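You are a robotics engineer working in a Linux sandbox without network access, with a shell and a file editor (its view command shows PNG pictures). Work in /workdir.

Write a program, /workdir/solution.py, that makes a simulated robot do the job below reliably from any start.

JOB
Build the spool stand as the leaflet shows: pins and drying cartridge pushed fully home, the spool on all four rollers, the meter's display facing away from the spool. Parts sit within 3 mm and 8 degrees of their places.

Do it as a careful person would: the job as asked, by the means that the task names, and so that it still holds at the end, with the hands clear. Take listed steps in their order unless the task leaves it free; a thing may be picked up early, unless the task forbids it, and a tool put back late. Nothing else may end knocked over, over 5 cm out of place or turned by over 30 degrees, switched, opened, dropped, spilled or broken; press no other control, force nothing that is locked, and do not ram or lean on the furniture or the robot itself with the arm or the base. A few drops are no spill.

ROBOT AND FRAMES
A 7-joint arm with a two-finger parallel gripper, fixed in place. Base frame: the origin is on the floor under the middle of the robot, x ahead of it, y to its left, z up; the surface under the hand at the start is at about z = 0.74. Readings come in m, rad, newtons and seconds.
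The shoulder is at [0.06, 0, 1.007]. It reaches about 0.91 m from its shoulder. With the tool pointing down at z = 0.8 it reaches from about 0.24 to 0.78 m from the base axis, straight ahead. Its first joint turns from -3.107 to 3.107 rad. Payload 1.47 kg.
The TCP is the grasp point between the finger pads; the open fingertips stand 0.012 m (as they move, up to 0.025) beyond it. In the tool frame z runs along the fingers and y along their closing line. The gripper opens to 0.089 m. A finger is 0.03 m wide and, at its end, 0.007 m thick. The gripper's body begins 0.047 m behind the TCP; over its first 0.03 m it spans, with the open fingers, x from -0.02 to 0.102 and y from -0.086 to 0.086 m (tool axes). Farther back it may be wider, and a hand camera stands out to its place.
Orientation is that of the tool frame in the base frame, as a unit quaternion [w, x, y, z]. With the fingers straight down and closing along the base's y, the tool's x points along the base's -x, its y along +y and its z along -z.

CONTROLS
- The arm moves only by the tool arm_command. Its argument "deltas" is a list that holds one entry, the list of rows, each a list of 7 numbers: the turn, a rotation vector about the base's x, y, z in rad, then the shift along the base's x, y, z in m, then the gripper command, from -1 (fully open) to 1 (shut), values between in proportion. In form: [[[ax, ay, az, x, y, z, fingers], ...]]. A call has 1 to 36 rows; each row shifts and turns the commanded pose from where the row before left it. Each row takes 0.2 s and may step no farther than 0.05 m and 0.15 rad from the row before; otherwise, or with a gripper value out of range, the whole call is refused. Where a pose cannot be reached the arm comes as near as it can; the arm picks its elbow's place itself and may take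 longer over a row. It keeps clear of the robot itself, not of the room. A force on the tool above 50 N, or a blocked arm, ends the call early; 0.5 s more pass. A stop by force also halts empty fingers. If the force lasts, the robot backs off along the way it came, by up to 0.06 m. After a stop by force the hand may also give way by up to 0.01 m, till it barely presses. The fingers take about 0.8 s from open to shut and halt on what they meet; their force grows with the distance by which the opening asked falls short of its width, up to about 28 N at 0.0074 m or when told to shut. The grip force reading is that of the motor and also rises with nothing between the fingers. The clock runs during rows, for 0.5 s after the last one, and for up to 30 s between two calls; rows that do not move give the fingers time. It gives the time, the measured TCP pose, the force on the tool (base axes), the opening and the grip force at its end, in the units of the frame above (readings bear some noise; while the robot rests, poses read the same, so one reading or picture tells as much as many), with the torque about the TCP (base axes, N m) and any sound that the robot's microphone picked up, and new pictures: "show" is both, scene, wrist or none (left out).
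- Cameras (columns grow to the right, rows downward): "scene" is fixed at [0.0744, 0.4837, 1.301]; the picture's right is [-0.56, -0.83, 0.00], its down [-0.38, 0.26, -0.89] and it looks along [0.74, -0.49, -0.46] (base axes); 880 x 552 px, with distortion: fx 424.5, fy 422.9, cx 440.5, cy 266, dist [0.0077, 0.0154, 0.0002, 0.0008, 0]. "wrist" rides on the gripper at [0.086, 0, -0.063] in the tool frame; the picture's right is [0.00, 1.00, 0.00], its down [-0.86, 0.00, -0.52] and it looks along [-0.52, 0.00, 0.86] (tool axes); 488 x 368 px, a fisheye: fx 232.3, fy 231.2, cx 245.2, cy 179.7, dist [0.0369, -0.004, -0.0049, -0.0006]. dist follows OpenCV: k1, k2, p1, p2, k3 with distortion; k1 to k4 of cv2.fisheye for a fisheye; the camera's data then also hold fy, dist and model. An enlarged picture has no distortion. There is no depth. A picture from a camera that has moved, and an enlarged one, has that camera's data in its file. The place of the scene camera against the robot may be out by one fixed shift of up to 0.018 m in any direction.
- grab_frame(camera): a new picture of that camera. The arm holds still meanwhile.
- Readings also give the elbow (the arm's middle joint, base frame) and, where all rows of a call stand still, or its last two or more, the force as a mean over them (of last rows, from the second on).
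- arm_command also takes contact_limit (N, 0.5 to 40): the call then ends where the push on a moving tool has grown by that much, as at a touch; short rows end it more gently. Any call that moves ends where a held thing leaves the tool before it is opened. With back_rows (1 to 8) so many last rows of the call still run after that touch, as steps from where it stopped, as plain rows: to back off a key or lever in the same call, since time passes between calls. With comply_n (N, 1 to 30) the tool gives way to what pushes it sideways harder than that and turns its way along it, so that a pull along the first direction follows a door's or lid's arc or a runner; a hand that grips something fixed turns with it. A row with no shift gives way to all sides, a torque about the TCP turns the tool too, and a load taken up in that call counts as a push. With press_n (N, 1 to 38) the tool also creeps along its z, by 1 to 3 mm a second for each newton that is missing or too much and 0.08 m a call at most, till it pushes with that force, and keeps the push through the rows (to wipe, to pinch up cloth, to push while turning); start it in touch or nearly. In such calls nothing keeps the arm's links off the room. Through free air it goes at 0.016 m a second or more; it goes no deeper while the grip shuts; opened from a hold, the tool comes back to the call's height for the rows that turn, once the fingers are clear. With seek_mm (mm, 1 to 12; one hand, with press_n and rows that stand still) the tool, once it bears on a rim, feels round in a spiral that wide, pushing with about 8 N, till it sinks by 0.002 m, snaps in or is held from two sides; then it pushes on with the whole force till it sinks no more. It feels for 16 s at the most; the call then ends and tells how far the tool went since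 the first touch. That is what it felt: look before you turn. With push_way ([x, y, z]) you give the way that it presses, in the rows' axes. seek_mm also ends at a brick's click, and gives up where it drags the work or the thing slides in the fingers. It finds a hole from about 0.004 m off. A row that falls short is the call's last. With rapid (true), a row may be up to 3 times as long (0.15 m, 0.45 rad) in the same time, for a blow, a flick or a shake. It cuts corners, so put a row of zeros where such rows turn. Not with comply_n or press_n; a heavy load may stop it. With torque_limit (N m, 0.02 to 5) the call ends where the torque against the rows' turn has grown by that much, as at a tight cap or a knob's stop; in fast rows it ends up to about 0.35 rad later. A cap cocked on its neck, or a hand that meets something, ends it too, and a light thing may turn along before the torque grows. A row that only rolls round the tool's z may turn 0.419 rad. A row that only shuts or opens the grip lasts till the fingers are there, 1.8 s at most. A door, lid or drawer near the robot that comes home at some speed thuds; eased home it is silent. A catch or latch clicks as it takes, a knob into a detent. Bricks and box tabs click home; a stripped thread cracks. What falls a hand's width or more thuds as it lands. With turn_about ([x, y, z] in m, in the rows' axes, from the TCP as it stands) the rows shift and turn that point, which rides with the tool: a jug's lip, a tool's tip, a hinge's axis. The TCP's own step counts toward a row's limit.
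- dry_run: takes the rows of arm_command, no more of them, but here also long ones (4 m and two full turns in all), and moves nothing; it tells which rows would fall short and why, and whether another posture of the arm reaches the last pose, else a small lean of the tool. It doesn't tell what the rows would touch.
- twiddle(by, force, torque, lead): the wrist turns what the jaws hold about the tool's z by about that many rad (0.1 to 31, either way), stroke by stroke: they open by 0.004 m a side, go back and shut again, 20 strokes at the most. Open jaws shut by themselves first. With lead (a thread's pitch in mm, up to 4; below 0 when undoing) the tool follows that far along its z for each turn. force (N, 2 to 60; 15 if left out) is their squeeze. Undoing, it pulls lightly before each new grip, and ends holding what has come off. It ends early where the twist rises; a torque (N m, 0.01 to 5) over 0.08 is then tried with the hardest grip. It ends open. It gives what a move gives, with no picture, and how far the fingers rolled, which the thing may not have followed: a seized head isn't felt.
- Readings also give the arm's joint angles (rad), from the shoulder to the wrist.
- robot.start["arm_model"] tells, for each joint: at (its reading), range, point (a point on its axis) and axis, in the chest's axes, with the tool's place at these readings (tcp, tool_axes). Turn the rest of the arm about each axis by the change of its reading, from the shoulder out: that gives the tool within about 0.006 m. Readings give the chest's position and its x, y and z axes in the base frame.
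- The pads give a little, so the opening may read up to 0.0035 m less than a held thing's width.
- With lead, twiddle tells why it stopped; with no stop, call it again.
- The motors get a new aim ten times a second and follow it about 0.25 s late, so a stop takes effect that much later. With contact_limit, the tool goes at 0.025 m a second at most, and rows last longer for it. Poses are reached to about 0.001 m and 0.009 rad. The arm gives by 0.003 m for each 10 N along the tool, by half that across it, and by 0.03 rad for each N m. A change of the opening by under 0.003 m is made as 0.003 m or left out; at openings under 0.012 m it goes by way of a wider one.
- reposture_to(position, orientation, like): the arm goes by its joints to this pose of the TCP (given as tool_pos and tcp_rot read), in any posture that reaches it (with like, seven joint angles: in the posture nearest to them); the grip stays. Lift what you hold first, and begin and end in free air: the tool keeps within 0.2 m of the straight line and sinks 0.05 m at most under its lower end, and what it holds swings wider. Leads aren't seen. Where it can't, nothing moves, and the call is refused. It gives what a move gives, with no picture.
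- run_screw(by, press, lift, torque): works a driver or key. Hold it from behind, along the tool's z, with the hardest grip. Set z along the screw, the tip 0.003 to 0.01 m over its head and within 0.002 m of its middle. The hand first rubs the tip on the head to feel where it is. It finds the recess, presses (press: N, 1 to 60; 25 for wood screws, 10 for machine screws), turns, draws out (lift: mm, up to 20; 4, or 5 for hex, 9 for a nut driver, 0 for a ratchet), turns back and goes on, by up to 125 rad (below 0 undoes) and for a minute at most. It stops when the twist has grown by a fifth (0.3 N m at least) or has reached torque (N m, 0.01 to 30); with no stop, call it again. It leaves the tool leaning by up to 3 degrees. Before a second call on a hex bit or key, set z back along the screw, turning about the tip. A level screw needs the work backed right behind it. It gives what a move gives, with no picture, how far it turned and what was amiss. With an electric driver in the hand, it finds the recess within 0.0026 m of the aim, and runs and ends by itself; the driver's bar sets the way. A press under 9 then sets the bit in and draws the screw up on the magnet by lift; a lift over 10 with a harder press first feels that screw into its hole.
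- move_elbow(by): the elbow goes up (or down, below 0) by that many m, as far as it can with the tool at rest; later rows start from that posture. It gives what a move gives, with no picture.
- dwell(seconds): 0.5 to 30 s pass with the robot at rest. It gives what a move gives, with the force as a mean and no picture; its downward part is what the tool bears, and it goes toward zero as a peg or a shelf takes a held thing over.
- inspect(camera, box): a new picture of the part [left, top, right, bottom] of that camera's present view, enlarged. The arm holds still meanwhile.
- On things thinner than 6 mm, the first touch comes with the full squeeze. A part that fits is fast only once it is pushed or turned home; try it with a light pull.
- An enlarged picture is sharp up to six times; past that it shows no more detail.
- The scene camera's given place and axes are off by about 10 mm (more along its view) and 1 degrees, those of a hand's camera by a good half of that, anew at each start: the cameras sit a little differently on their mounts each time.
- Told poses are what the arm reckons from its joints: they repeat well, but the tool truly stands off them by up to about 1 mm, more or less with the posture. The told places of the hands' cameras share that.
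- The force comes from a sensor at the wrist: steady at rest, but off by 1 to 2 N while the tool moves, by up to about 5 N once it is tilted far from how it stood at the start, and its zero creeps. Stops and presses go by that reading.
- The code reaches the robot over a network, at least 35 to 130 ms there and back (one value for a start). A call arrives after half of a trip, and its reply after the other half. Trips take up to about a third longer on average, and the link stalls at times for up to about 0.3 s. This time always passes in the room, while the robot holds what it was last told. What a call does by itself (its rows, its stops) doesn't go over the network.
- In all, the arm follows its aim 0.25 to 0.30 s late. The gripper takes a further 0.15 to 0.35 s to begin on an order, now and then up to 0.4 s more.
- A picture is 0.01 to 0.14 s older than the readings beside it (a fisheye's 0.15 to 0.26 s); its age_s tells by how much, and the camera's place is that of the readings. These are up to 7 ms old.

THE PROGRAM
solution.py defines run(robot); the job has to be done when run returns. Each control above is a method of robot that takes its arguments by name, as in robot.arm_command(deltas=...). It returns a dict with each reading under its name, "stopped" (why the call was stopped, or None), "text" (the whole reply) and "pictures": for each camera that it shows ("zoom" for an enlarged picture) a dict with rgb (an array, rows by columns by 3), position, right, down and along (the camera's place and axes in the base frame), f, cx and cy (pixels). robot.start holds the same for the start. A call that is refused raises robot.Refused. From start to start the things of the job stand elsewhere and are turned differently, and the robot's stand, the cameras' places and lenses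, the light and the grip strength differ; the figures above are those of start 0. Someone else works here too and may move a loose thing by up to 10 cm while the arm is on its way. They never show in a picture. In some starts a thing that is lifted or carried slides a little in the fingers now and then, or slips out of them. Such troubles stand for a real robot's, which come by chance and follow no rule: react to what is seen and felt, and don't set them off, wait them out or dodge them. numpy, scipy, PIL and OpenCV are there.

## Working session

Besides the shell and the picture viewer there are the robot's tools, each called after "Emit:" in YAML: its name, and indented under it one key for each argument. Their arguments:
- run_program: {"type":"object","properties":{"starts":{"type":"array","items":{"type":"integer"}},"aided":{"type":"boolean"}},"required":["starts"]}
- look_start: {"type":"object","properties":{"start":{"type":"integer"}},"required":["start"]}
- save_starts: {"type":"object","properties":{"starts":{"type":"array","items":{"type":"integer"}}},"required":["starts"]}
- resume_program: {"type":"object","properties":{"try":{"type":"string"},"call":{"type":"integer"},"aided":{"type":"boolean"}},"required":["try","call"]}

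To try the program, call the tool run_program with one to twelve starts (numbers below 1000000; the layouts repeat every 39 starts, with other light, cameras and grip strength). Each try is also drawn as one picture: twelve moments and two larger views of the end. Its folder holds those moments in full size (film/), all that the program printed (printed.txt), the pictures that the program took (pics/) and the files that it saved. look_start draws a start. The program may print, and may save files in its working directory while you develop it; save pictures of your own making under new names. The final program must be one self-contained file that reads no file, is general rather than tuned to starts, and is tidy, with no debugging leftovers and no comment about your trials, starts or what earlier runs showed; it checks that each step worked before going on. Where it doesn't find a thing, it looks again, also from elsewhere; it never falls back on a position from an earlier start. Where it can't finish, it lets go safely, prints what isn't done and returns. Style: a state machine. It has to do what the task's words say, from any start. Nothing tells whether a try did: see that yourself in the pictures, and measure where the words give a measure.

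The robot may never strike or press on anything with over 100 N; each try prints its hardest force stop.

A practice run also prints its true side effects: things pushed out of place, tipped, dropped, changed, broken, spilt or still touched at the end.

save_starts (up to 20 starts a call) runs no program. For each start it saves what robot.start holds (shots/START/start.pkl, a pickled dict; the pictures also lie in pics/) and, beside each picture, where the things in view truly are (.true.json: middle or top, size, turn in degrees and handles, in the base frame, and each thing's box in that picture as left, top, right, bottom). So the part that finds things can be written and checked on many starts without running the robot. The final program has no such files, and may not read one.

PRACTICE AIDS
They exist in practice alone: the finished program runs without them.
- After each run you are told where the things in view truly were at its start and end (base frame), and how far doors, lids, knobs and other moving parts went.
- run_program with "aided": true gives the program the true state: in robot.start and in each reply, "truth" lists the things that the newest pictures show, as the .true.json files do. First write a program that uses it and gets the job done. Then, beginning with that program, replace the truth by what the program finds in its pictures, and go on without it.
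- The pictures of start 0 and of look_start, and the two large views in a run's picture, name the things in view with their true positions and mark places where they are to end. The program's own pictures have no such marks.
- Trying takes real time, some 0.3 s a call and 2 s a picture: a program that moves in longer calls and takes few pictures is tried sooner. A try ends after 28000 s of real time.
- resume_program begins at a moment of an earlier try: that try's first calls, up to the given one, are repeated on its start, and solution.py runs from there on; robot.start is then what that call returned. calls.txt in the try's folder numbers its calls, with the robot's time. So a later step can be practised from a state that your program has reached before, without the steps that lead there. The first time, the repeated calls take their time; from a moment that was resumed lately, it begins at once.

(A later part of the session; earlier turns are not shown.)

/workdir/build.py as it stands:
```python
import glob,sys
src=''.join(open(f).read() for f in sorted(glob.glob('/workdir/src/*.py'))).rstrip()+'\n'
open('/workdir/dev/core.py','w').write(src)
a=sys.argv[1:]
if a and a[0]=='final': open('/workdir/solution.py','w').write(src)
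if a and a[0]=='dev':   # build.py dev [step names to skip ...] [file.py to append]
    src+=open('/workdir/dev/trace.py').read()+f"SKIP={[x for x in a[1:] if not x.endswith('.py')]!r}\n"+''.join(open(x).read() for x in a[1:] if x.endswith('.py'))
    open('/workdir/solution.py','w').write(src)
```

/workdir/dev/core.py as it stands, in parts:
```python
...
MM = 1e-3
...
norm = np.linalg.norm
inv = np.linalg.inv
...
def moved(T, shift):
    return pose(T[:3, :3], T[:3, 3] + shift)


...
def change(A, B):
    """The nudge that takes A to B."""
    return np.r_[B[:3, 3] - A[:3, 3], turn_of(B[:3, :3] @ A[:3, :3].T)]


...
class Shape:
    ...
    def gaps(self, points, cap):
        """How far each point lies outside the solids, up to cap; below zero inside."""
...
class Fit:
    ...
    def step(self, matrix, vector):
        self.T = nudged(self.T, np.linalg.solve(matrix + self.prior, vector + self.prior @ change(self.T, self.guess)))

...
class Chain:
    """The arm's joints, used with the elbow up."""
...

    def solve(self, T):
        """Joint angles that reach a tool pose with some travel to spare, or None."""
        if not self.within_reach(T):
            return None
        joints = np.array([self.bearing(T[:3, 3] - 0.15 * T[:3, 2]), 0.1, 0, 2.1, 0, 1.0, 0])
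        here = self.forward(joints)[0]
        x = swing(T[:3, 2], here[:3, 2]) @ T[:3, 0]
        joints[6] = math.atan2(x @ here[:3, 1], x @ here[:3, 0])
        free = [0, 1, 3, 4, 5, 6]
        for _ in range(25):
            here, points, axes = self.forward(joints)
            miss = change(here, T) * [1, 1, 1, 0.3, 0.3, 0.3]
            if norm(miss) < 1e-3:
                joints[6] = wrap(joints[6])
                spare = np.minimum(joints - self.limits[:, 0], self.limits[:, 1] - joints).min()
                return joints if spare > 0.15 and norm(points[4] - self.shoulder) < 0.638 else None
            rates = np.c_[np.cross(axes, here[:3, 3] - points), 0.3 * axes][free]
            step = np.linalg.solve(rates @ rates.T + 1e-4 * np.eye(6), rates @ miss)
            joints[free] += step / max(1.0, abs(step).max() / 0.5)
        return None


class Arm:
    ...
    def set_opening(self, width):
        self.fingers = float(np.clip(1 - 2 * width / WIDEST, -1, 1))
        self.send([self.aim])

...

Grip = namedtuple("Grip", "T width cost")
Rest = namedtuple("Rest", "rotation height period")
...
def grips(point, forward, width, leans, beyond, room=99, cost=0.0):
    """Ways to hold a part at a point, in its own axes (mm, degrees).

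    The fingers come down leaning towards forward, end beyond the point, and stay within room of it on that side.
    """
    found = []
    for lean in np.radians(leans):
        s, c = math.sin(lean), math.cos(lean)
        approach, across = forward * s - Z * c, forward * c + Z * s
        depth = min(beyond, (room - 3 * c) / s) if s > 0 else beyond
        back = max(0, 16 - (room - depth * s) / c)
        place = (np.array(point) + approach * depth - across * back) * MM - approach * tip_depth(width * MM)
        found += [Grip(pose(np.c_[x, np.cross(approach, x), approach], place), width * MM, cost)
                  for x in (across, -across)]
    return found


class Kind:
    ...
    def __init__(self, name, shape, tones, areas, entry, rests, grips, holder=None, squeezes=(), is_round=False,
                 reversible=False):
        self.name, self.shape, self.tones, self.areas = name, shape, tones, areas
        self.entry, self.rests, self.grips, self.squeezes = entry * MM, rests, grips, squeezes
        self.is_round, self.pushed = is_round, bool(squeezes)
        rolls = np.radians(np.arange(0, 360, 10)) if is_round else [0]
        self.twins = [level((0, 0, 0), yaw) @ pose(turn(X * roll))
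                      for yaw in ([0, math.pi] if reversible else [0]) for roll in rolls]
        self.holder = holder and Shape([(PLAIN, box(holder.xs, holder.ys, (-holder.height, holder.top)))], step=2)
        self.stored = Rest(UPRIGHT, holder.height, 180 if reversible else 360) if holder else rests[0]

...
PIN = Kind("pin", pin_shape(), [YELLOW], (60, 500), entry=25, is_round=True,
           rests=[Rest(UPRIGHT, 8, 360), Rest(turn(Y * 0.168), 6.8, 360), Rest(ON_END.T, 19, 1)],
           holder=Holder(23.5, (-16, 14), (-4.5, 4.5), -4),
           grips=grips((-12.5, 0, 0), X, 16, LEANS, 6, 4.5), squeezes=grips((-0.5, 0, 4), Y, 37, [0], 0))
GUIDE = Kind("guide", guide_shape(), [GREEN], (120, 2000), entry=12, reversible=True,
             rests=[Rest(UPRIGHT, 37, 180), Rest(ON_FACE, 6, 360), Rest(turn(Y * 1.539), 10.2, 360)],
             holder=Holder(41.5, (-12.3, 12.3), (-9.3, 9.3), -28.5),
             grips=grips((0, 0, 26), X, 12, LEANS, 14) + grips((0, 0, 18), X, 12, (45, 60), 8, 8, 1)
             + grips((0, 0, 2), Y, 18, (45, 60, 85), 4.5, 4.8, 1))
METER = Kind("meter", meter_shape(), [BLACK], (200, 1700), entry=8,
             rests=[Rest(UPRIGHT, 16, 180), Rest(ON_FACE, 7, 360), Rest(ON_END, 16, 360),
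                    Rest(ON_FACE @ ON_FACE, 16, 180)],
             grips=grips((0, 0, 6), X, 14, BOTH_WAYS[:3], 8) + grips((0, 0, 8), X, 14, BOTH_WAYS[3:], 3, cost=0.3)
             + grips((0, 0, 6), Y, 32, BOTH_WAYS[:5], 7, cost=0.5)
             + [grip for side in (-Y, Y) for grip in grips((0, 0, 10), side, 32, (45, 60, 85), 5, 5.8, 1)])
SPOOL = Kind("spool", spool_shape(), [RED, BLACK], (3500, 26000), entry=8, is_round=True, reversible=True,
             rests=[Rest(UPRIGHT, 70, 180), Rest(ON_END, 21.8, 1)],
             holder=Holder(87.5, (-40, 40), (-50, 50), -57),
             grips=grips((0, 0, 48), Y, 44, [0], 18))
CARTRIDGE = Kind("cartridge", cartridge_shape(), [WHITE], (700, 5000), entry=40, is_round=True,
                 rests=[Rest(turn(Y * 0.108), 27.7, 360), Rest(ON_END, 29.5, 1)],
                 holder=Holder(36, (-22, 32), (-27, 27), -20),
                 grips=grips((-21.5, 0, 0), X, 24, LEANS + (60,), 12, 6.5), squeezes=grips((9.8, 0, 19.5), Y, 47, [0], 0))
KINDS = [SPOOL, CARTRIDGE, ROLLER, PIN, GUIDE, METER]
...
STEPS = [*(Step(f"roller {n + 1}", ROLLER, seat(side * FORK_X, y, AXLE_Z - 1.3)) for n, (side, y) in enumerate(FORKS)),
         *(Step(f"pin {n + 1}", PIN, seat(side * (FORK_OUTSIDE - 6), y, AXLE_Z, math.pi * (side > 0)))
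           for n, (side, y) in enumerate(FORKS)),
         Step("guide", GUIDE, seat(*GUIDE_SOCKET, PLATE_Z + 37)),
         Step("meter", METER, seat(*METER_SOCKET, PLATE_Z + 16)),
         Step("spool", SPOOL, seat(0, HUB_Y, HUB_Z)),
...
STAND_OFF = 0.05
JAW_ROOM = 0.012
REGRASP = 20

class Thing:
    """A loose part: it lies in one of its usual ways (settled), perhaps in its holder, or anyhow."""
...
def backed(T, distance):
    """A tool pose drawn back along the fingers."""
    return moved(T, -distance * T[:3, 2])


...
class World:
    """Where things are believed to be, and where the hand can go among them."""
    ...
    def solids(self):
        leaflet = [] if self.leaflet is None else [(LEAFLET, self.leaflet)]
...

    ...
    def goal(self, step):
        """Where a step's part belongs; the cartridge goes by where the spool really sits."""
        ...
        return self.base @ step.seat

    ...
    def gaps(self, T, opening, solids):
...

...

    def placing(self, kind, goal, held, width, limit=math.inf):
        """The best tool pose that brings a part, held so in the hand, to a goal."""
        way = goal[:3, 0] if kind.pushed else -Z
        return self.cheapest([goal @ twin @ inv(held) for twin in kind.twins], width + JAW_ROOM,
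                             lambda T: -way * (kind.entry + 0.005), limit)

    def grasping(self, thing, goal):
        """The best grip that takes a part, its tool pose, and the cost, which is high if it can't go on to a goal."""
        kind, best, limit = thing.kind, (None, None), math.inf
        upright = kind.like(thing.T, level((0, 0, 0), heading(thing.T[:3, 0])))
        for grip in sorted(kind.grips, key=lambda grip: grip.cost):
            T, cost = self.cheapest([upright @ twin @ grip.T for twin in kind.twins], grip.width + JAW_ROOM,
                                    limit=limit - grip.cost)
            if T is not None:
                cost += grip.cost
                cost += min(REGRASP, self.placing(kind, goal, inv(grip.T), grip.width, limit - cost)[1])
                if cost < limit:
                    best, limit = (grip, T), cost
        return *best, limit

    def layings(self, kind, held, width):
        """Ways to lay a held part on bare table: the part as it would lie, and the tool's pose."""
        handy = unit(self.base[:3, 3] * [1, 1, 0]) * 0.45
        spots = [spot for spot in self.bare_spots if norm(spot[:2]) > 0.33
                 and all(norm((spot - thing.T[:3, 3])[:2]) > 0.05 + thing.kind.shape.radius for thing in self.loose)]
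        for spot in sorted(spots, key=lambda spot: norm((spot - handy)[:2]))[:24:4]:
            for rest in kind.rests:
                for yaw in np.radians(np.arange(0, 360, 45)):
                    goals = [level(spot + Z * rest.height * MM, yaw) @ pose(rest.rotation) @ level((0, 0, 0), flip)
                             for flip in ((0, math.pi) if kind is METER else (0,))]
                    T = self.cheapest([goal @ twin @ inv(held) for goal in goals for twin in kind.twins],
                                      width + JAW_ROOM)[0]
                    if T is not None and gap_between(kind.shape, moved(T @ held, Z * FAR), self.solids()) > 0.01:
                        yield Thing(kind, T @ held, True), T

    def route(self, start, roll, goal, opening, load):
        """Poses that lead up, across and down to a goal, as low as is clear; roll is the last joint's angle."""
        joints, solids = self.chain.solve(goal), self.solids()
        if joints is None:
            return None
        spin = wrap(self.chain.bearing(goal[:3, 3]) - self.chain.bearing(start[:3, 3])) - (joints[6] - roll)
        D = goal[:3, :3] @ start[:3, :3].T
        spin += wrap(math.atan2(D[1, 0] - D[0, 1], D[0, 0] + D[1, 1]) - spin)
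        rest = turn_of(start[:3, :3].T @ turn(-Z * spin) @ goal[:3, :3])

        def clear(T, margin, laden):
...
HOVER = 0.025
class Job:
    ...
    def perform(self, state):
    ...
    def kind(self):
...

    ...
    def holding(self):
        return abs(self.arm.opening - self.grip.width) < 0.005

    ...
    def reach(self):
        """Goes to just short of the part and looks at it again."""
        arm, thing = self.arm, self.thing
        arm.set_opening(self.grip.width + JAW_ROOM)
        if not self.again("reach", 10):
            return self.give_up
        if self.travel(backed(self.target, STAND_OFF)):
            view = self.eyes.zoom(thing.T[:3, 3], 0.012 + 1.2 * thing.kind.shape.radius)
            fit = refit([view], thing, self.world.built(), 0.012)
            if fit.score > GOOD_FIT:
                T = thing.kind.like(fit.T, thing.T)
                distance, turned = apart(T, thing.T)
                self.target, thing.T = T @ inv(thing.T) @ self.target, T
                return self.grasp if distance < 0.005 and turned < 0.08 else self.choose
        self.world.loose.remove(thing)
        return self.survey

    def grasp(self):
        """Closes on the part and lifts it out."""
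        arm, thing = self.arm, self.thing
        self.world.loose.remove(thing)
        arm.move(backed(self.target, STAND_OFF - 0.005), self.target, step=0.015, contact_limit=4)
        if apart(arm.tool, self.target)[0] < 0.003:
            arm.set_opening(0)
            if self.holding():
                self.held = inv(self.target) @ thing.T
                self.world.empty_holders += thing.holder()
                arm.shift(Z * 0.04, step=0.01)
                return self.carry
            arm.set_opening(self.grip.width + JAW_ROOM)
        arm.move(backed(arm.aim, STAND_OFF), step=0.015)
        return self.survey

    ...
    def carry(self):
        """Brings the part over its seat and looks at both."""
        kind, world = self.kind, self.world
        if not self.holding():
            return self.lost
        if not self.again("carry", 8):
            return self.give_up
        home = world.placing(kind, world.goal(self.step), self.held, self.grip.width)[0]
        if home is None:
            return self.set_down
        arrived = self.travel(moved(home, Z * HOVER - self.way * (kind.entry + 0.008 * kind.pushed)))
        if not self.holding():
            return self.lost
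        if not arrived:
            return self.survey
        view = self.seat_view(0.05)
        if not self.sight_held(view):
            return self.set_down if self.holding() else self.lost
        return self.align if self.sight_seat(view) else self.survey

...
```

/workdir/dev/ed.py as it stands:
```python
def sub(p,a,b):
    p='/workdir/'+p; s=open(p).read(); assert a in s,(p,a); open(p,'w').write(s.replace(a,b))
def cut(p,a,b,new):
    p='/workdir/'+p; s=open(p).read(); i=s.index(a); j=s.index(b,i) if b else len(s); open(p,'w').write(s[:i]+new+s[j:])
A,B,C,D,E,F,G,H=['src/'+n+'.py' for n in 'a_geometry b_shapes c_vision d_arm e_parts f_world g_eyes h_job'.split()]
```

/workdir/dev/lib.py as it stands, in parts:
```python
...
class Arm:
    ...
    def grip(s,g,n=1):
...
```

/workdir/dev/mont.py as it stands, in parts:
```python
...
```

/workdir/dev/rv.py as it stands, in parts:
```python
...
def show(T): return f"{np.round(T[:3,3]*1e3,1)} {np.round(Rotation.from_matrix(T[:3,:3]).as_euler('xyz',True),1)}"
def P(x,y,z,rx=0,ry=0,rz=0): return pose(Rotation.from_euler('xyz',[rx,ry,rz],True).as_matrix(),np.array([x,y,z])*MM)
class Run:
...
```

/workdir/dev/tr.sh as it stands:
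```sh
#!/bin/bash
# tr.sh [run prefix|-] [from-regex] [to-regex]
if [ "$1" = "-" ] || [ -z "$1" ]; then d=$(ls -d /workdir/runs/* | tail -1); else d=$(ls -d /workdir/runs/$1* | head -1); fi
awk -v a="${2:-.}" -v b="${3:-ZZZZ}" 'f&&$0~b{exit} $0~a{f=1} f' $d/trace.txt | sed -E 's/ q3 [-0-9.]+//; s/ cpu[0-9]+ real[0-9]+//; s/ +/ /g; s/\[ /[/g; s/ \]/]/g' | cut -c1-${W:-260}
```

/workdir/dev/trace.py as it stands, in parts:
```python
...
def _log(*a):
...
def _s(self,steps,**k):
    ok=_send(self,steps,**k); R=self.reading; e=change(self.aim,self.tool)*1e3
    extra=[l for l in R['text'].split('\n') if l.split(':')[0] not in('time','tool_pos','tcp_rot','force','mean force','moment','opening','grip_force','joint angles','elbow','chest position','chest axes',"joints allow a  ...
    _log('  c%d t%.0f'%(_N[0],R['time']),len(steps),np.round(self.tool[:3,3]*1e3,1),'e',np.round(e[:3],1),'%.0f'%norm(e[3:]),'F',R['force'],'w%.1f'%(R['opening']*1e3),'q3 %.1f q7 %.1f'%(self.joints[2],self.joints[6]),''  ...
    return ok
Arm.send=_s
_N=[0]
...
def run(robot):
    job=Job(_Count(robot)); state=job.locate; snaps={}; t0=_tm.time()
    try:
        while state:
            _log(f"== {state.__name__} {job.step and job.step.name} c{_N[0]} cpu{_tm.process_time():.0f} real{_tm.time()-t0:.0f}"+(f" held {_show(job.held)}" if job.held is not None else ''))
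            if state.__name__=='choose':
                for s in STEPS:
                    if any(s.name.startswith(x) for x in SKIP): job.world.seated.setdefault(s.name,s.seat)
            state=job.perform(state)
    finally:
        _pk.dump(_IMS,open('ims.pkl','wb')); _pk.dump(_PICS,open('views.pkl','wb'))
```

```bash
cd /workdir; grep -h "^== \(align\|slide_in\|lower_in\|release\)" runs/022_start5/trace.txt runs/022_start2/trace.txt | sed -E 's/ cpu[0-9]+ real[0-9]+//; s/ +/ /g' | grep align | cut -c1-120; W=190 dev/tr.sh 022_start5 "== lost pin 2" "== reach pin" | grep -v "^ c[0-9]* t"
```

```text
== align roller 1 c65 held [-1.1 -0.2 17.3] [-180. 0.1 180. ]
== align roller 2 c82 held [-1.2 -0.2 17.3] [-180. -0.7 180. ]
== align roller 3 c99 held [-0.6 -0.2 17.9] [180. 0.3 -0. ]
== align roller 4 c116 held [ 0. -0.1 17.1] [180. -0. -0.]
== align pin 1 c133 held [24.1 -0.1 19.6] [-180. 0. -0.]
== align pin 2 c176 held [23.4 -0.1 20. ] [179.9 -1. -0. ]
== align pin 3 c198 held [24. -0.1 19.3] [180. -0. -0.]
== align roller 1 c88 held [-0.2 -0.1 16.7] [180. -0. -0.]
== align roller 2 c105 held [-0.1 -0.1 16.7] [180. -0.1 180. ]
== align roller 3 c122 held [-0.1 -0.1 16.7] [180. 0. 180.]
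== lost pin 2 c153 held [24. -0. 19.3] [180. 0. 0.]
== survey pin 2 c155
 #83 find_base base [473. 448.6 740.7] [-0. -0. 47.9] d [15.9 -3. 0.7 0.1 -0.4 -1.4] m1.45 s0.67 c0.99 seen1.00 = 1.16
 leaflet [590. 510. 740.] [0. 0. -44.]
 #87 identify pin [449.2 286.6 746.8] [-0.1 9.6 -28.3] d [1. 1. 0. -0.7 0.5 -5.3] m1.65 s0.75 c1.00 seen1.00 = 1.25
 settled True stored False others [(np.float64(1.25), 7), (np.float64(1.0), 8), (np.float64(0.91), 23), (np.float64(0.88), 23)]
== choose pin 2 c166
```

```bash
cd /workdir
grep identify runs/022_start5/trace.txt | cut -c1-90 | head -14; cat > /tmp/v.py <<'E'
import sys,time; sys.path.insert(0,'/workdir/dev')
from rv import *
import pickle
st=pickle.load(open('/workdir/shots/5/start.pkl','rb'))
w=World(Chain(st)); w.base=P(471,445,740,0,0,47); w.leaflet=P(590,510,740,0,0,-44)
for s in STEPS[:7]: w.seated[s.name]=s.seat
w.loose=[Thing(SPOOL,P(325,577,828,0,0,69),True,True),Thing(CARTRIDGE,P(645,316,776,0,0,170),True,True),Thing(GUIDE,P(590,17,782,0,0,-58),True,True),Thing(METER,P(709,160,756,0,0,35),True)]
held=P(24,0,19.3,180,0,0); step=STEPS[7]
home,c=w.placing(PIN,w.goal(step),held,.016); print(show(home),c)
way=w.goal(step)[:3,0]; goal=moved(home,Z*HOVER-way*.033); print(show(goal),w.chain.solve(goal),w.gaps(goal,.016,w.solids()))
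start=P(480.4,106.7,823.2,180,0,112)
print(w.route(start,-1.7,goal,.016,(PIN.shape,held)))
th=Thing(PIN,P(587.1,370.3,746.8,0,9.6,-2),True); w.loose.append(th)
print(w.grasping(th,w.goal(step)))
for g in PIN.grips:
    T=th.T@g.T; print(show(T),w.chain.solve(T) is not None,np.array(w.gaps(T,.028,w.solids()))*1e3,np.array(w.gaps(backed(T,.05),.028,w.solids()))*1e3)
E
python3 /tmp/v.py
```

```text
   #13 identify spool [326.4 576.6 827.3] [ -0.    0.  161.4] d [ -2.2   3.7  -0.2  -0.   
   #14 identify cartridge [645.8 315.6 775.9] [  0.    0.  170.4] d [  0.4   0.3  -0.1  -0
   #15 identify roller [324.  380.1 763.6] [  0.    0.  160.6] d [-0.2  0.7  0.  -0.  -0. 
   #16 identify roller [304.8 327.2 763.6] [  0.    0.  160.6] d [-0.2  0.3  0.  -0.  -0.1
   #17 identify roller [446.5 193.8 763.6] [ -0.    0.  112.2] d [  -0.2    1.2    0.    -
   #18 identify roller [498.4 214.3 763.6] [ -0.   -0.  112.1] d [ 0.1 -0.2  0.   0.   0. 
   #19 identify pin [259.  403.6 763.5] [  0.   -0.  -19.6] d [ -0.4  -1.4   0.   -0.   -0
   #20 identify pin [240.1 350.5 763.5] [ -0.   -0.  -19.7] d [ 0.6  0.6  0.  -0.  -0.   5
   #21 identify pin [472.  128.8 763.5] [ -0.  -0. 112.] d [-0.8 -0.5 -0.   0.1  0.  70. ]
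   #22 identify pin [523.9 150.1 763.5] [ -0.   -0.  112.1] d [-0.5 -0.1  0.   0.   0.   2
   #23 identify guide [590.7  16.4 781.5] [ -0.   -0.  122.7] d [  0.3   0.   -0.    0.   
   #24 identify meter [709.4 159.4 755.9] [-0.  -0.  35.8] d [  1.4  -2.1  -0.1  -0.1  -0.
   #25 identify meter [709.4 159.6 756. ] [ 0.  -0.  35.7] d [  0.2  -0.1   2.4   0.5   0.
   #87 identify pin [449.2 286.6 746.8] [ -0.1   9.6 -28.3] d [ 1.   1.   0.  -0.7  0.5 -5
[465.3 520.  800.2] [ 150.   -0. -133.] 1.4054979397713288
[487.8 544.2 825.2] [ 150.   -0. -133.] [0.74 1.   0.   1.   0.56 1.24 2.86] (np.float64(0.02), np.float64(0.02))
[array([[-0.37,  0.93,  0.  ,  0.48],
       [ 0.93,  0.37,  0.  ,  0.11],
       [ 0.  ,  0.  , -1.  ,  0.85],
       [ 0.  ,  0.  ,  0.  ,  1.  ]]), array([[-0.26,  0.96,  0.01,  0.48],
       [ 0.97,  0.26,  0.  ,  0.12],
       [ 0.  ,  0.01, -1.  ,  0.85],
       [ 0.  ,  0.  ,  0.  ,  1.  ]]), array([[-0.15,  0.99,  0.03,  0.48],
       [ 0.99,  0.15,  0.  ,  0.13],
       [ 0.  ,  0.03, -1.  ,  0.85],
       [ 0.  ,  0.  ,  0.  ,  1.  ]]), array([[-0.03,  1.  ,  0.04,  0.48],
       [ 1.  ,  0.03,  0.  ,  0.14],
       [ 0.  ,  0.04, -1.  ,  0.85],
       [ 0.  ,  0.  ,  0.  ,  1.  ]]), array([[ 0.09,  0.99,  0.06,  0.48],
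       [ 1.  , -0.09, -0.01,  0.16],
       [ 0.  ,  0.06, -1.  ,  0.85],
       [ 0.  ,  0.  ,  0.  ,  1.  ]]), array([[ 0.21,  0.98,  0.07,  0.48],
       [ 0.98, -0.21, -0.02,  0.17],
       [ 0.  ,  0.07, -1.  ,  0.85],
       [ 0.  ,  0.  ,  0.  ,  1.  ]]), array([[ 0.32,  0.94,  0.08,  0.48],
       [ 0.95, -0.32, -0.03,  0.18],
       [ 0.  ,  0.09, -1.  ,  0.85],
       [ 0.  ,  0.  ,  0.  ,  1.  ]]), array([[ 0.43,  0.9 ,  0.09,  0.48],
       [ 0.9 , -0.43, -0.04,  0.19],
       [ 0.  ,  0.1 , -0.99,  0.85],
       [ 0.  ,  0.  ,  0.  ,  1.  ]]), array([[ 0.54,  0.84,  0.1 ,  0.48],
       [ 0.84, -0.53, -0.06,  0.2 ],
       [ 0.  ,  0.12, -0.99,  0.85],
       [ 0.  ,  0.  ,  0.  ,  1.  ]]), array([[ 0.63,  0.77,  0.1 ,  0.48],
       [ 0.77, -0.63, -0.08,  0.22],
       [ 0.  ,  0.13, -0.99,  0.85],
       [ 0.  ,  0.  ,  0.  ,  1.  ]]), array([[ 0.72,  0.69,  0.1 ,  0.48],
       [ 0.69, -0.71, -0.1 ,  0.23],
       [ 0.  ,  0.14, -0.99,  0.85],
       [ 0.  ,  0.  ,  0.  ,  1.  ]]), array([[ 0.8 ,  0.6 ,  0.1 ,  0.48],
       [ 0.6 , -0.79, -0.13,  0.24],
       [ 0.  ,  0.16, -0.99,  0.85],
       [ 0.  ,  0.  ,  0.  ,  1.  ]]), array([[ 0.86,  0.5 ,  0.09,  0.48],
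       [ 0.51, -0.85, -0.15,  0.25],
       [ 0.  ,  0.17, -0.98,  0.85],
       [ 0.  ,  0.  ,  0.  ,  1.  ]]), array([[ 0.92,  0.39,  0.08,  0.48],
       [ 0.4 , -0.9 , -0.17,  0.26],
       [ 0.  ,  0.19, -0.98,  0.85],
       [ 0.  ,  0.  ,  0.  ,  1.  ]]), array([[ 0.96,  0.28,  0.06,  0.48],
       [ 0.29, -0.94, -0.19,  0.28],
       [ 0.  ,  0.2 , -0.98,  0.85],
       [ 0.  ,  0.  ,  0.  ,  1.  ]]), array([[ 0.99,  0.17,  0.04,  0.48],
       [ 0.17, -0.96, -0.21,  0.29],
       [ 0.  ,  0.22, -0.98,  0.85],
       [ 0.  ,  0.  ,  0.  ,  1.  ]]), array([[ 1.  ,  0.05,  0.01,  0.48],
       [ 0.05, -0.97, -0.23,  0.3 ],
       [ 0.  ,  0.23, -0.97,  0.85],
       [ 0.  ,  0.  ,  0.  ,  1.  ]]), array([[ 1.  , -0.06, -0.02,  0.48],
       [-0.06, -0.97, -0.24,  0.31],
       [ 0.  ,  0.24, -0.97,  0.85],
       [ 0.  ,  0.  ,  0.  ,  1.  ]]), array([[ 0.98, -0.18, -0.05,  0.48],
       [-0.18, -0.95, -0.25,  0.33],
       [ 0.  ,  0.26, -0.97,  0.85],
       [ 0.  ,  0.  ,  0.  ,  1.  ]]), array([[ 0.95, -0.29, -0.08,  0.48],
       [-0.3 , -0.92, -0.26,  0.34],
       [ 0.  ,  0.27, -0.96,  0.85],
       [ 0.  ,  0.  ,  0.  ,  1.  ]]), array([[ 0.91, -0.39, -0.12,  0.48],
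       [-0.41, -0.87, -0.26,  0.35],
       [ 0.  ,  0.29, -0.96,  0.85],
       [ 0.  ,  0.  ,  0.  ,  1.  ]]), array([[ 0.86, -0.49, -0.15,  0.48],
       [-0.51, -0.82, -0.26,  0.36],
       [ 0.  ,  0.3 , -0.95,  0.85],
       [ 0.  ,  0.  ,  0.  ,  1.  ]]), array([[ 0.79, -0.58, -0.19,  0.48],
       [-0.61, -0.75, -0.25,  0.37],
       [ 0.  ,  0.31, -0.95,  0.85],
       [ 0.  ,  0.  ,  0.  ,  1.  ]]), array([[ 0.71, -0.66, -0.23,  0.49],
       [-0.7 , -0.67, -0.23,  0.39],
       [ 0.  ,  0.33, -0.94,  0.85],
       [ 0.  ,  0.  ,  0.  ,  1.  ]]), array([[ 0.62, -0.73, -0.27,  0.49],
       [-0.78, -0.59, -0.21,  0.4 ],
       [ 0.  ,  0.34, -0.94,  0.85],
       [ 0.  ,  0.  ,  0.  ,  1.  ]]), array([[ 0.53, -0.79, -0.3 ,  0.49],
       [-0.85, -0.49, -0.19,  0.41],
       [ 0.  ,  0.36, -0.93,  0.85],
       [ 0.  ,  0.  ,  0.  ,  1.  ]]), array([[ 0.42, -0.84, -0.33,  0.49],
       [-0.91, -0.39, -0.16,  0.42],
       [ 0.  ,  0.37, -0.93,  0.85],
       [ 0.  ,  0.  ,  0.  ,  1.  ]]), array([[ 0.31, -0.88, -0.36,  0.49],
       [-0.95, -0.29, -0.12,  0.43],
       [ 0.  ,  0.38, -0.92,  0.85],
       [ 0.  ,  0.  ,  0.  ,  1.  ]]), array([[ 0.2 , -0.9 , -0.39,  0.49],
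       [-0.98, -0.18, -0.08,  0.45],
       [ 0.  ,  0.4 , -0.92,  0.85],
       [ 0.  ,  0.  ,  0.  ,  1.  ]]), array([[ 0.08, -0.91, -0.41,  0.49],
       [-1.  , -0.07, -0.03,  0.46],
       [ 0.  ,  0.41, -0.91,  0.85],
       [ 0.  ,  0.  ,  0.  ,  1.  ]]), array([[-0.04, -0.91, -0.42,  0.49],
       [-1.  ,  0.03,  0.02,  0.47],
       [ 0.  ,  0.42, -0.91,  0.85],
       [ 0.  ,  0.  ,  0.  ,  1.  ]]), array([[-0.16, -0.89, -0.43,  0.49],
       [-0.99,  0.14,  0.07,  0.48],
       [ 0.  ,  0.44, -0.9 ,  0.85],
       [ 0.  ,  0.  ,  0.  ,  1.  ]]), array([[-0.27, -0.86, -0.43,  0.49],
       [-0.96,  0.24,  0.12,  0.5 ],
       [ 0.  ,  0.45, -0.89,  0.85],
       [ 0.  ,  0.  ,  0.  ,  1.  ]]), array([[-0.38, -0.82, -0.43,  0.49],
       [-0.92,  0.34,  0.18,  0.51],
       [ 0.  ,  0.46, -0.89,  0.85],
       [ 0.  ,  0.  ,  0.  ,  1.  ]]), array([[-0.49, -0.77, -0.41,  0.49],
       [-0.87,  0.43,  0.23,  0.52],
       [ 0.  ,  0.47, -0.88,  0.85],
       [ 0.  ,  0.  ,  0.  ,  1.  ]]), array([[-0.59, -0.7 , -0.39,  0.49],
       [-0.81,  0.52,  0.29,  0.53],
       [ 0.  ,  0.49, -0.87,  0.85],
       [ 0.  ,  0.  ,  0.  ,  1.  ]]), array([[-0.68, -0.63, -0.37,  0.49],
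       [-0.73,  0.59,  0.34,  0.54],
       [ 0.  ,  0.5 , -0.87,  0.85],
       [ 0.  ,  0.  ,  0.  ,  1.  ]]), array([[-0.68, -0.63, -0.37,  0.49],
       [-0.73,  0.59,  0.34,  0.54],
       [ 0.  ,  0.5 , -0.87,  0.83],
       [ 0.  ,  0.  ,  0.  ,  1.  ]])]
(None, None, inf)
[566.7 371.  769.8] [180.    9.6  -2. ] True [-3.97 13.39] [20. 20.]
[566.7 371.  769.8] [180.   -9.6 178. ] True [-3.97 20.  ] [20. 20.]
[560.1 371.2 766.8] [180.   -5.4  -2. ] True [-3.53 14.63] [20. 20.]
[560.1 371.2 766.8] [180.    5.4 178. ] True [-3.53 11.4 ] [20. 20.]
[555.1 371.4 764.5] [180.  -20.4  -2. ] True [-4.05  7.43] [20. 20.]
[555.1 371.4 764.5] [180.   20.4 178. ] True [-4.05  0.81] [20. 20.]
[551.5 371.5 759.2] [180.  -35.4  -2. ] True [-9.6   0.11] [10.8 20. ]
[551.5 371.5 759.2] [180.   35.4 178. ] True [-9.6  -4.58] [10.8 20. ]
```

```bash
cd /workdir; cat > /tmp/e.py <<'E'
from ed import *
sub(D,'''    def solve(self, T):
        """Joint angles that reach a tool pose with some travel to spare, or None."""''','''    def solve(self, T, spare=0.15):
        """Joint angles that reach a tool pose with some travel (rad) to spare, or None."""''')
sub(D,'''                spare = np.minimum(joints - self.limits[:, 0], self.limits[:, 1] - joints).min()
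                return joints if spare > 0.15 and norm(points[4] - self.shoulder) < 0.638 else None''','''                travel = np.minimum(joints - self.limits[:, 0], self.limits[:, 1] - joints).min()
                return joints if travel > spare and norm(points[4] - self.shoulder) < 0.647 - 0.06 * spare else None''')
sub(F,'joints, solids = self.chain.solve(goal), self.solids()','joints, solids = self.chain.solve(goal, spare=0.03), self.solids()')
sub(E,'Grip = namedtuple("Grip", "T width cost")','Grip = namedtuple("Grip", "T width opening cost")')
sub(E,'place), width * MM, cost)','place), width * MM, (width + 12) * MM, cost)')
sub(E,'''        self.entry, self.rests, self.grips, self.squeezes = entry * MM, rests, grips, squeezes
''','''        self.entry, self.rests, self.squeezes = entry * MM, rests, squeezes
        narrow = [grip._replace(opening=grip.width + 4.5 * MM, cost=grip.cost + 2) for grip in grips]
        self.grips = sorted(grips + narrow, key=lambda grip: grip.cost)
''')
sub(F,'JAW_ROOM = 0.012\n','')
sub(F,'for grip in sorted(kind.grips, key=lambda grip: grip.cost):','for grip in kind.grips:')
sub(F,'''grip.width + JAW_ROOM,
                                    limit=limit - grip.cost)''','grip.opening, limit=limit - grip.cost)')
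sub(F,'inv(grip.T), grip.width, limit - cost','inv(grip.T), grip.opening, limit - cost')
sub(F,'def placing(self, kind, goal, held, width,','def placing(self, kind, goal, held, opening,')
sub(F,'for twin in kind.twins], width + JAW_ROOM,','for twin in kind.twins], opening,')
sub(F,'def layings(self, kind, held, width)','def layings(self, kind, held, opening)')
sub(F,'''for twin in kind.twins],
                                      width + JAW_ROOM)[0]''','for twin in kind.twins], opening)[0]')
sub(H,'self.grip.width + JAW_ROOM','self.grip.opening')
sub(H,'self.held, self.grip.width)','self.held, self.grip.opening)')
sub(H,'''            arm.set_opening(0)
            if self.holding():''','''            arm.set_opening(self.grip.width - 0.003)
            if self.holding():''')
sub(H,'return abs(self.arm.opening - self.grip.width) < 0.005','return -0.0018 < self.arm.opening - self.grip.width < 0.003')
sub('dev/trace.py',"    return ok\n","""    if 'left the tool' in R['text']:
        for _ in range(4):
            g=self.robot.grab_frame(camera='scene'); _IMS.append(('slip',cv2.imencode('.jpg',g['pictures']['scene']['rgb'])[1])); _log('   slip pic',len(_IMS)-1,g.get('time'))
    return ok
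""")
sub('dev/trace.py',"            state=job.perform(state)\n","""            w=job.world; snaps[_N[0],state.__name__]=dict(base=w.base,leaflet=w.leaflet,table=w.table,bare_spots=w.bare_spots,seated=dict(w.seated),loose=[(t.kind.name,t.T,t.settled,t.stored) for t in w.loose],empty=[(next(k.name for k in KINDS if k.holder is s),T) for s,T in w.empty_holders],aim=job.arm.aim,joints=job.arm.joints,held=job.held,step=job.step and job.step.name)
            state=job.perform(state)
""")
sub('dev/trace.py',"_pk.dump(_IMS,open('ims.pkl','wb'));","_pk.dump(_IMS,open('ims.pkl','wb')); _pk.dump((snaps,{k:v for k,v in robot.start.items() if k!='pictures'}),open('snaps.pkl','wb'));")
sub('dev/trace.py',"e=change(self.aim,self.tool)*1e3","e=change(self.aim,self.tool)*1e3; gf=R['grip_force']")
sub('dev/trace.py',"'w%.1f'%(R['opening']*1e3)","'w%.1f/%.0f'%(R['opening']*1e3,gf)")
open('/workdir/dev/rv.py','a').write('''def snap(run,c,name=None):
    S,st=pickle.load(open(Run(run).d+'/snaps.pkl','rb')); s=[v for k,v in S.items() if k[0]==c and name in(None,k[1])][0]
    K={k.name:k for k in KINDS}; w=World(Chain(st))
    for k in('base','leaflet','table','bare_spots','seated'): setattr(w,k,s[k])
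    w.loose=[Thing(K[n],*r) for n,*r in s['loose']]; w.empty_holders=[(K[n].holder,T) for n,T in s['empty']]
    return w,s
''')
E
PYTHONPATH=dev python3 /tmp/e.py && python3 build.py dev && grep -n JAW_ROOM src/*
```

```text
(no output)
```

Emit:
run_program:
  starts: [2,7]

```text
start 2: the program ran to its end; ended at 561 s after 316 calls; force stops 0; side effects: none; picture: runs/023_start2/film.png
truly, at the start (base frame, m): roller stand base middle [0.32, 0.486, 0.766], turned -44.0 degrees; orange roller middle [0.075, 0.47, 0.764], turned 43.0 degrees; yellow axle pin middle [0.028, 0.52, 0.764], turned 133.0 degrees; orange roller middle [0.116, 0.508, 0.764], turned 43.0 degrees; yellow axle pin middle [0.069, 0.559, 0.764], turned 133.0 degrees; orange roller middle [0.371, 0.234, 0.764], turned 43.0 degrees; yellow axle pin middle [0.418, 0.184, 0.764], turned 133.0 degrees; orange roller middle [0.412, 0.273, 0.764], turned 43.0 degrees; yellow axle pin middle [0.459, 0.222, 0.764], turned 133.0 degrees; small red spool middle [0.244, 0.655, 0.828], turned -47.0 degrees; white drying cartridge middle [0.554, 0.372, 0.776], turned 137.0 degrees; green filament guide middle [0.656, 0.286, 0.782], turned -78.0 degrees; damp meter middle [0.253, 0.28, 0.756], turned 33.0 degrees; roller holder middle [0.419, 0.224, 0.751], turned -47.0 degrees; roller holder middle [0.069, 0.518, 0.751], turned -47.0 degrees; cartridge rest middle [0.55, 0.375, 0.748], turned -43.0 degrees
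truly, at the end (base frame, m): roller stand base middle [0.324, 0.484, 0.766], turned -44.0 degrees; yellow axle pin middle [0.389, 0.512, 0.784], turned 46.0 degrees; orange roller middle [0.383, 0.517, 0.783], turned 48.0 degrees; yellow axle pin middle [0.349, 0.549, 0.784], turned -133.0 degrees; orange roller middle [0.328, 0.459, 0.783], turned 47.0 degrees; yellow axle pin middle [0.333, 0.454, 0.784], turned 47.0 degrees; small red spool middle [0.34, 0.503, 0.855], turned -135.0 degrees; white drying cartridge middle [0.349, 0.495, 0.853], turned -145.0 degrees; green filament guide middle [0.249, 0.449, 0.789], turned -44.0 degrees; damp meter middle [0.291, 0.408, 0.768], turned -44.0 degrees; cartridge rest middle [0.55, 0.375, 0.748], turned -43.0 degrees; roller holder middle [0.419, 0.225, 0.751], turned -47.0 degrees; spool chock middle [0.244, 0.655, 0.756], turned -45.0 degrees; leaflet middle [0.493, 0.747, 0.873], turned -52.0 degrees; guide holder middle [0.627, 0.279, 0.746], turned -78.0 degrees; roller holder middle [0.069, 0.519, 0.751], turned -47.0 degrees
Fitted: roller 1, 0.4 mm and 0.3 degrees off.
Fitted: roller 2, 0.6 mm and 0.4 degrees off.
Fitted: roller 3, 0.8 mm and 0.2 degrees off.
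Fitted: roller 4, 0.3 mm and 0.1 degrees off.
Fitted: pin 1, 0.3 mm and 0.0 degrees off.
Fitted: pin 2, 0.5 mm and 0.3 degrees off.
Fitted: pin 3, 0.1 mm and 0.5 degrees off.
Fitted: pin 4, 0.5 mm and 0.2 degrees off.
Fitted: guide, 0.4 mm and 0.1 degrees off.
Fitted: meter, 0.6 mm and 0.2 degrees off.
Fitted: spool, 0.2 mm and 0.1 degrees off.
Fitted: cartridge, 1.3 mm and 0.6 degrees off.
The spool stand is built.

start 7: the program ran to its end; ended at 619 s after 337 calls; force stops 0; side effects: none; picture: runs/023_start7/film.png
truly, at the start (base frame, m): roller stand base middle [0.308, 0.453, 0.766], turned -39.0 degrees; orange roller middle [0.099, 0.475, 0.764], turned 45.0 degrees; yellow axle pin middle [0.05, 0.523, 0.764], turned 135.0 degrees; orange roller middle [0.139, 0.514, 0.764], turned 45.0 degrees; yellow axle pin middle [0.09, 0.563, 0.764], turned 135.0 degrees; orange roller middle [0.387, 0.31, 0.764], turned 48.0 degrees; yellow axle pin middle [0.439, 0.264, 0.764], turned 139.0 degrees; orange roller middle [0.424, 0.352, 0.764], turned 48.0 degrees; yellow axle pin middle [0.476, 0.306, 0.764], turned 139.0 degrees; small red spool middle [0.266, 0.693, 0.828], turned -45.0 degrees; white drying cartridge middle [0.592, 0.412, 0.776], turned 142.0 degrees; green filament guide middle [0.624, 0.314, 0.782], turned -27.0 degrees; damp meter middle [0.509, 0.488, 0.756], turned -135.0 degrees; roller holder middle [0.091, 0.523, 0.751], turned -45.0 degrees; roller holder middle [0.436, 0.305, 0.751], turned -41.0 degrees; spool chock middle [0.266, 0.693, 0.756], turned -42.0 degrees
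truly, at the end (base frame, m): roller stand base middle [0.321, 0.44, 0.766], turned -48.0 degrees; orange roller middle [0.383, 0.469, 0.783], turned -138.0 degrees; yellow axle pin middle [0.387, 0.464, 0.784], turned 42.0 degrees; orange roller middle [0.296, 0.446, 0.783], turned -137.0 degrees; yellow axle pin middle [0.291, 0.451, 0.784], turned -143.0 degrees; orange roller middle [0.355, 0.5, 0.783], turned 42.0 degrees; yellow axle pin middle [0.351, 0.504, 0.784], turned -138.0 degrees; orange roller middle [0.323, 0.415, 0.783], turned -124.0 degrees; yellow axle pin middle [0.328, 0.41, 0.784], turned -138.0 degrees; small red spool middle [0.338, 0.459, 0.855], turned -138.0 degrees; white drying cartridge middle [0.346, 0.45, 0.853], turned -138.0 degrees; green filament guide middle [0.244, 0.411, 0.789], turned 132.0 degrees; damp meter middle [0.282, 0.368, 0.768], turned -48.0 degrees; roller holder middle [0.436, 0.305, 0.751], turned -41.0 degrees; cartridge rest middle [0.588, 0.414, 0.748], turned -38.0 degrees; guide holder middle [0.61, 0.288, 0.746], turned -27.0 degrees
Fitted: roller 1, 0.2 mm and 0.7 degrees off.
Fitted: roller 2, 0.2 mm and 0.2 degrees off.
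Fitted: roller 3, 0.1 mm and 0.2 degrees off.
Fitted: roller 4, 0.4 mm and 0.3 degrees off.
Fitted: pin 1, 0.4 mm and 0.2 degrees off.
Fitted: pin 2, 0.4 mm and 0.2 degrees off.
Fitted: pin 3, 0.1 mm and 0.2 degrees off.
Fitted: pin 4, 0.1 mm and 0.1 degrees off.
Fitted: guide, 0.5 mm and 0.0 degrees off.
Fitted: meter, 1.8 mm and 0.4 degrees off.
Fitted: spool, 0.7 mm and 0.2 degrees off.
Fitted: cartridge, 1.4 mm and 0.7 degrees off.
The spool stand is built.
```

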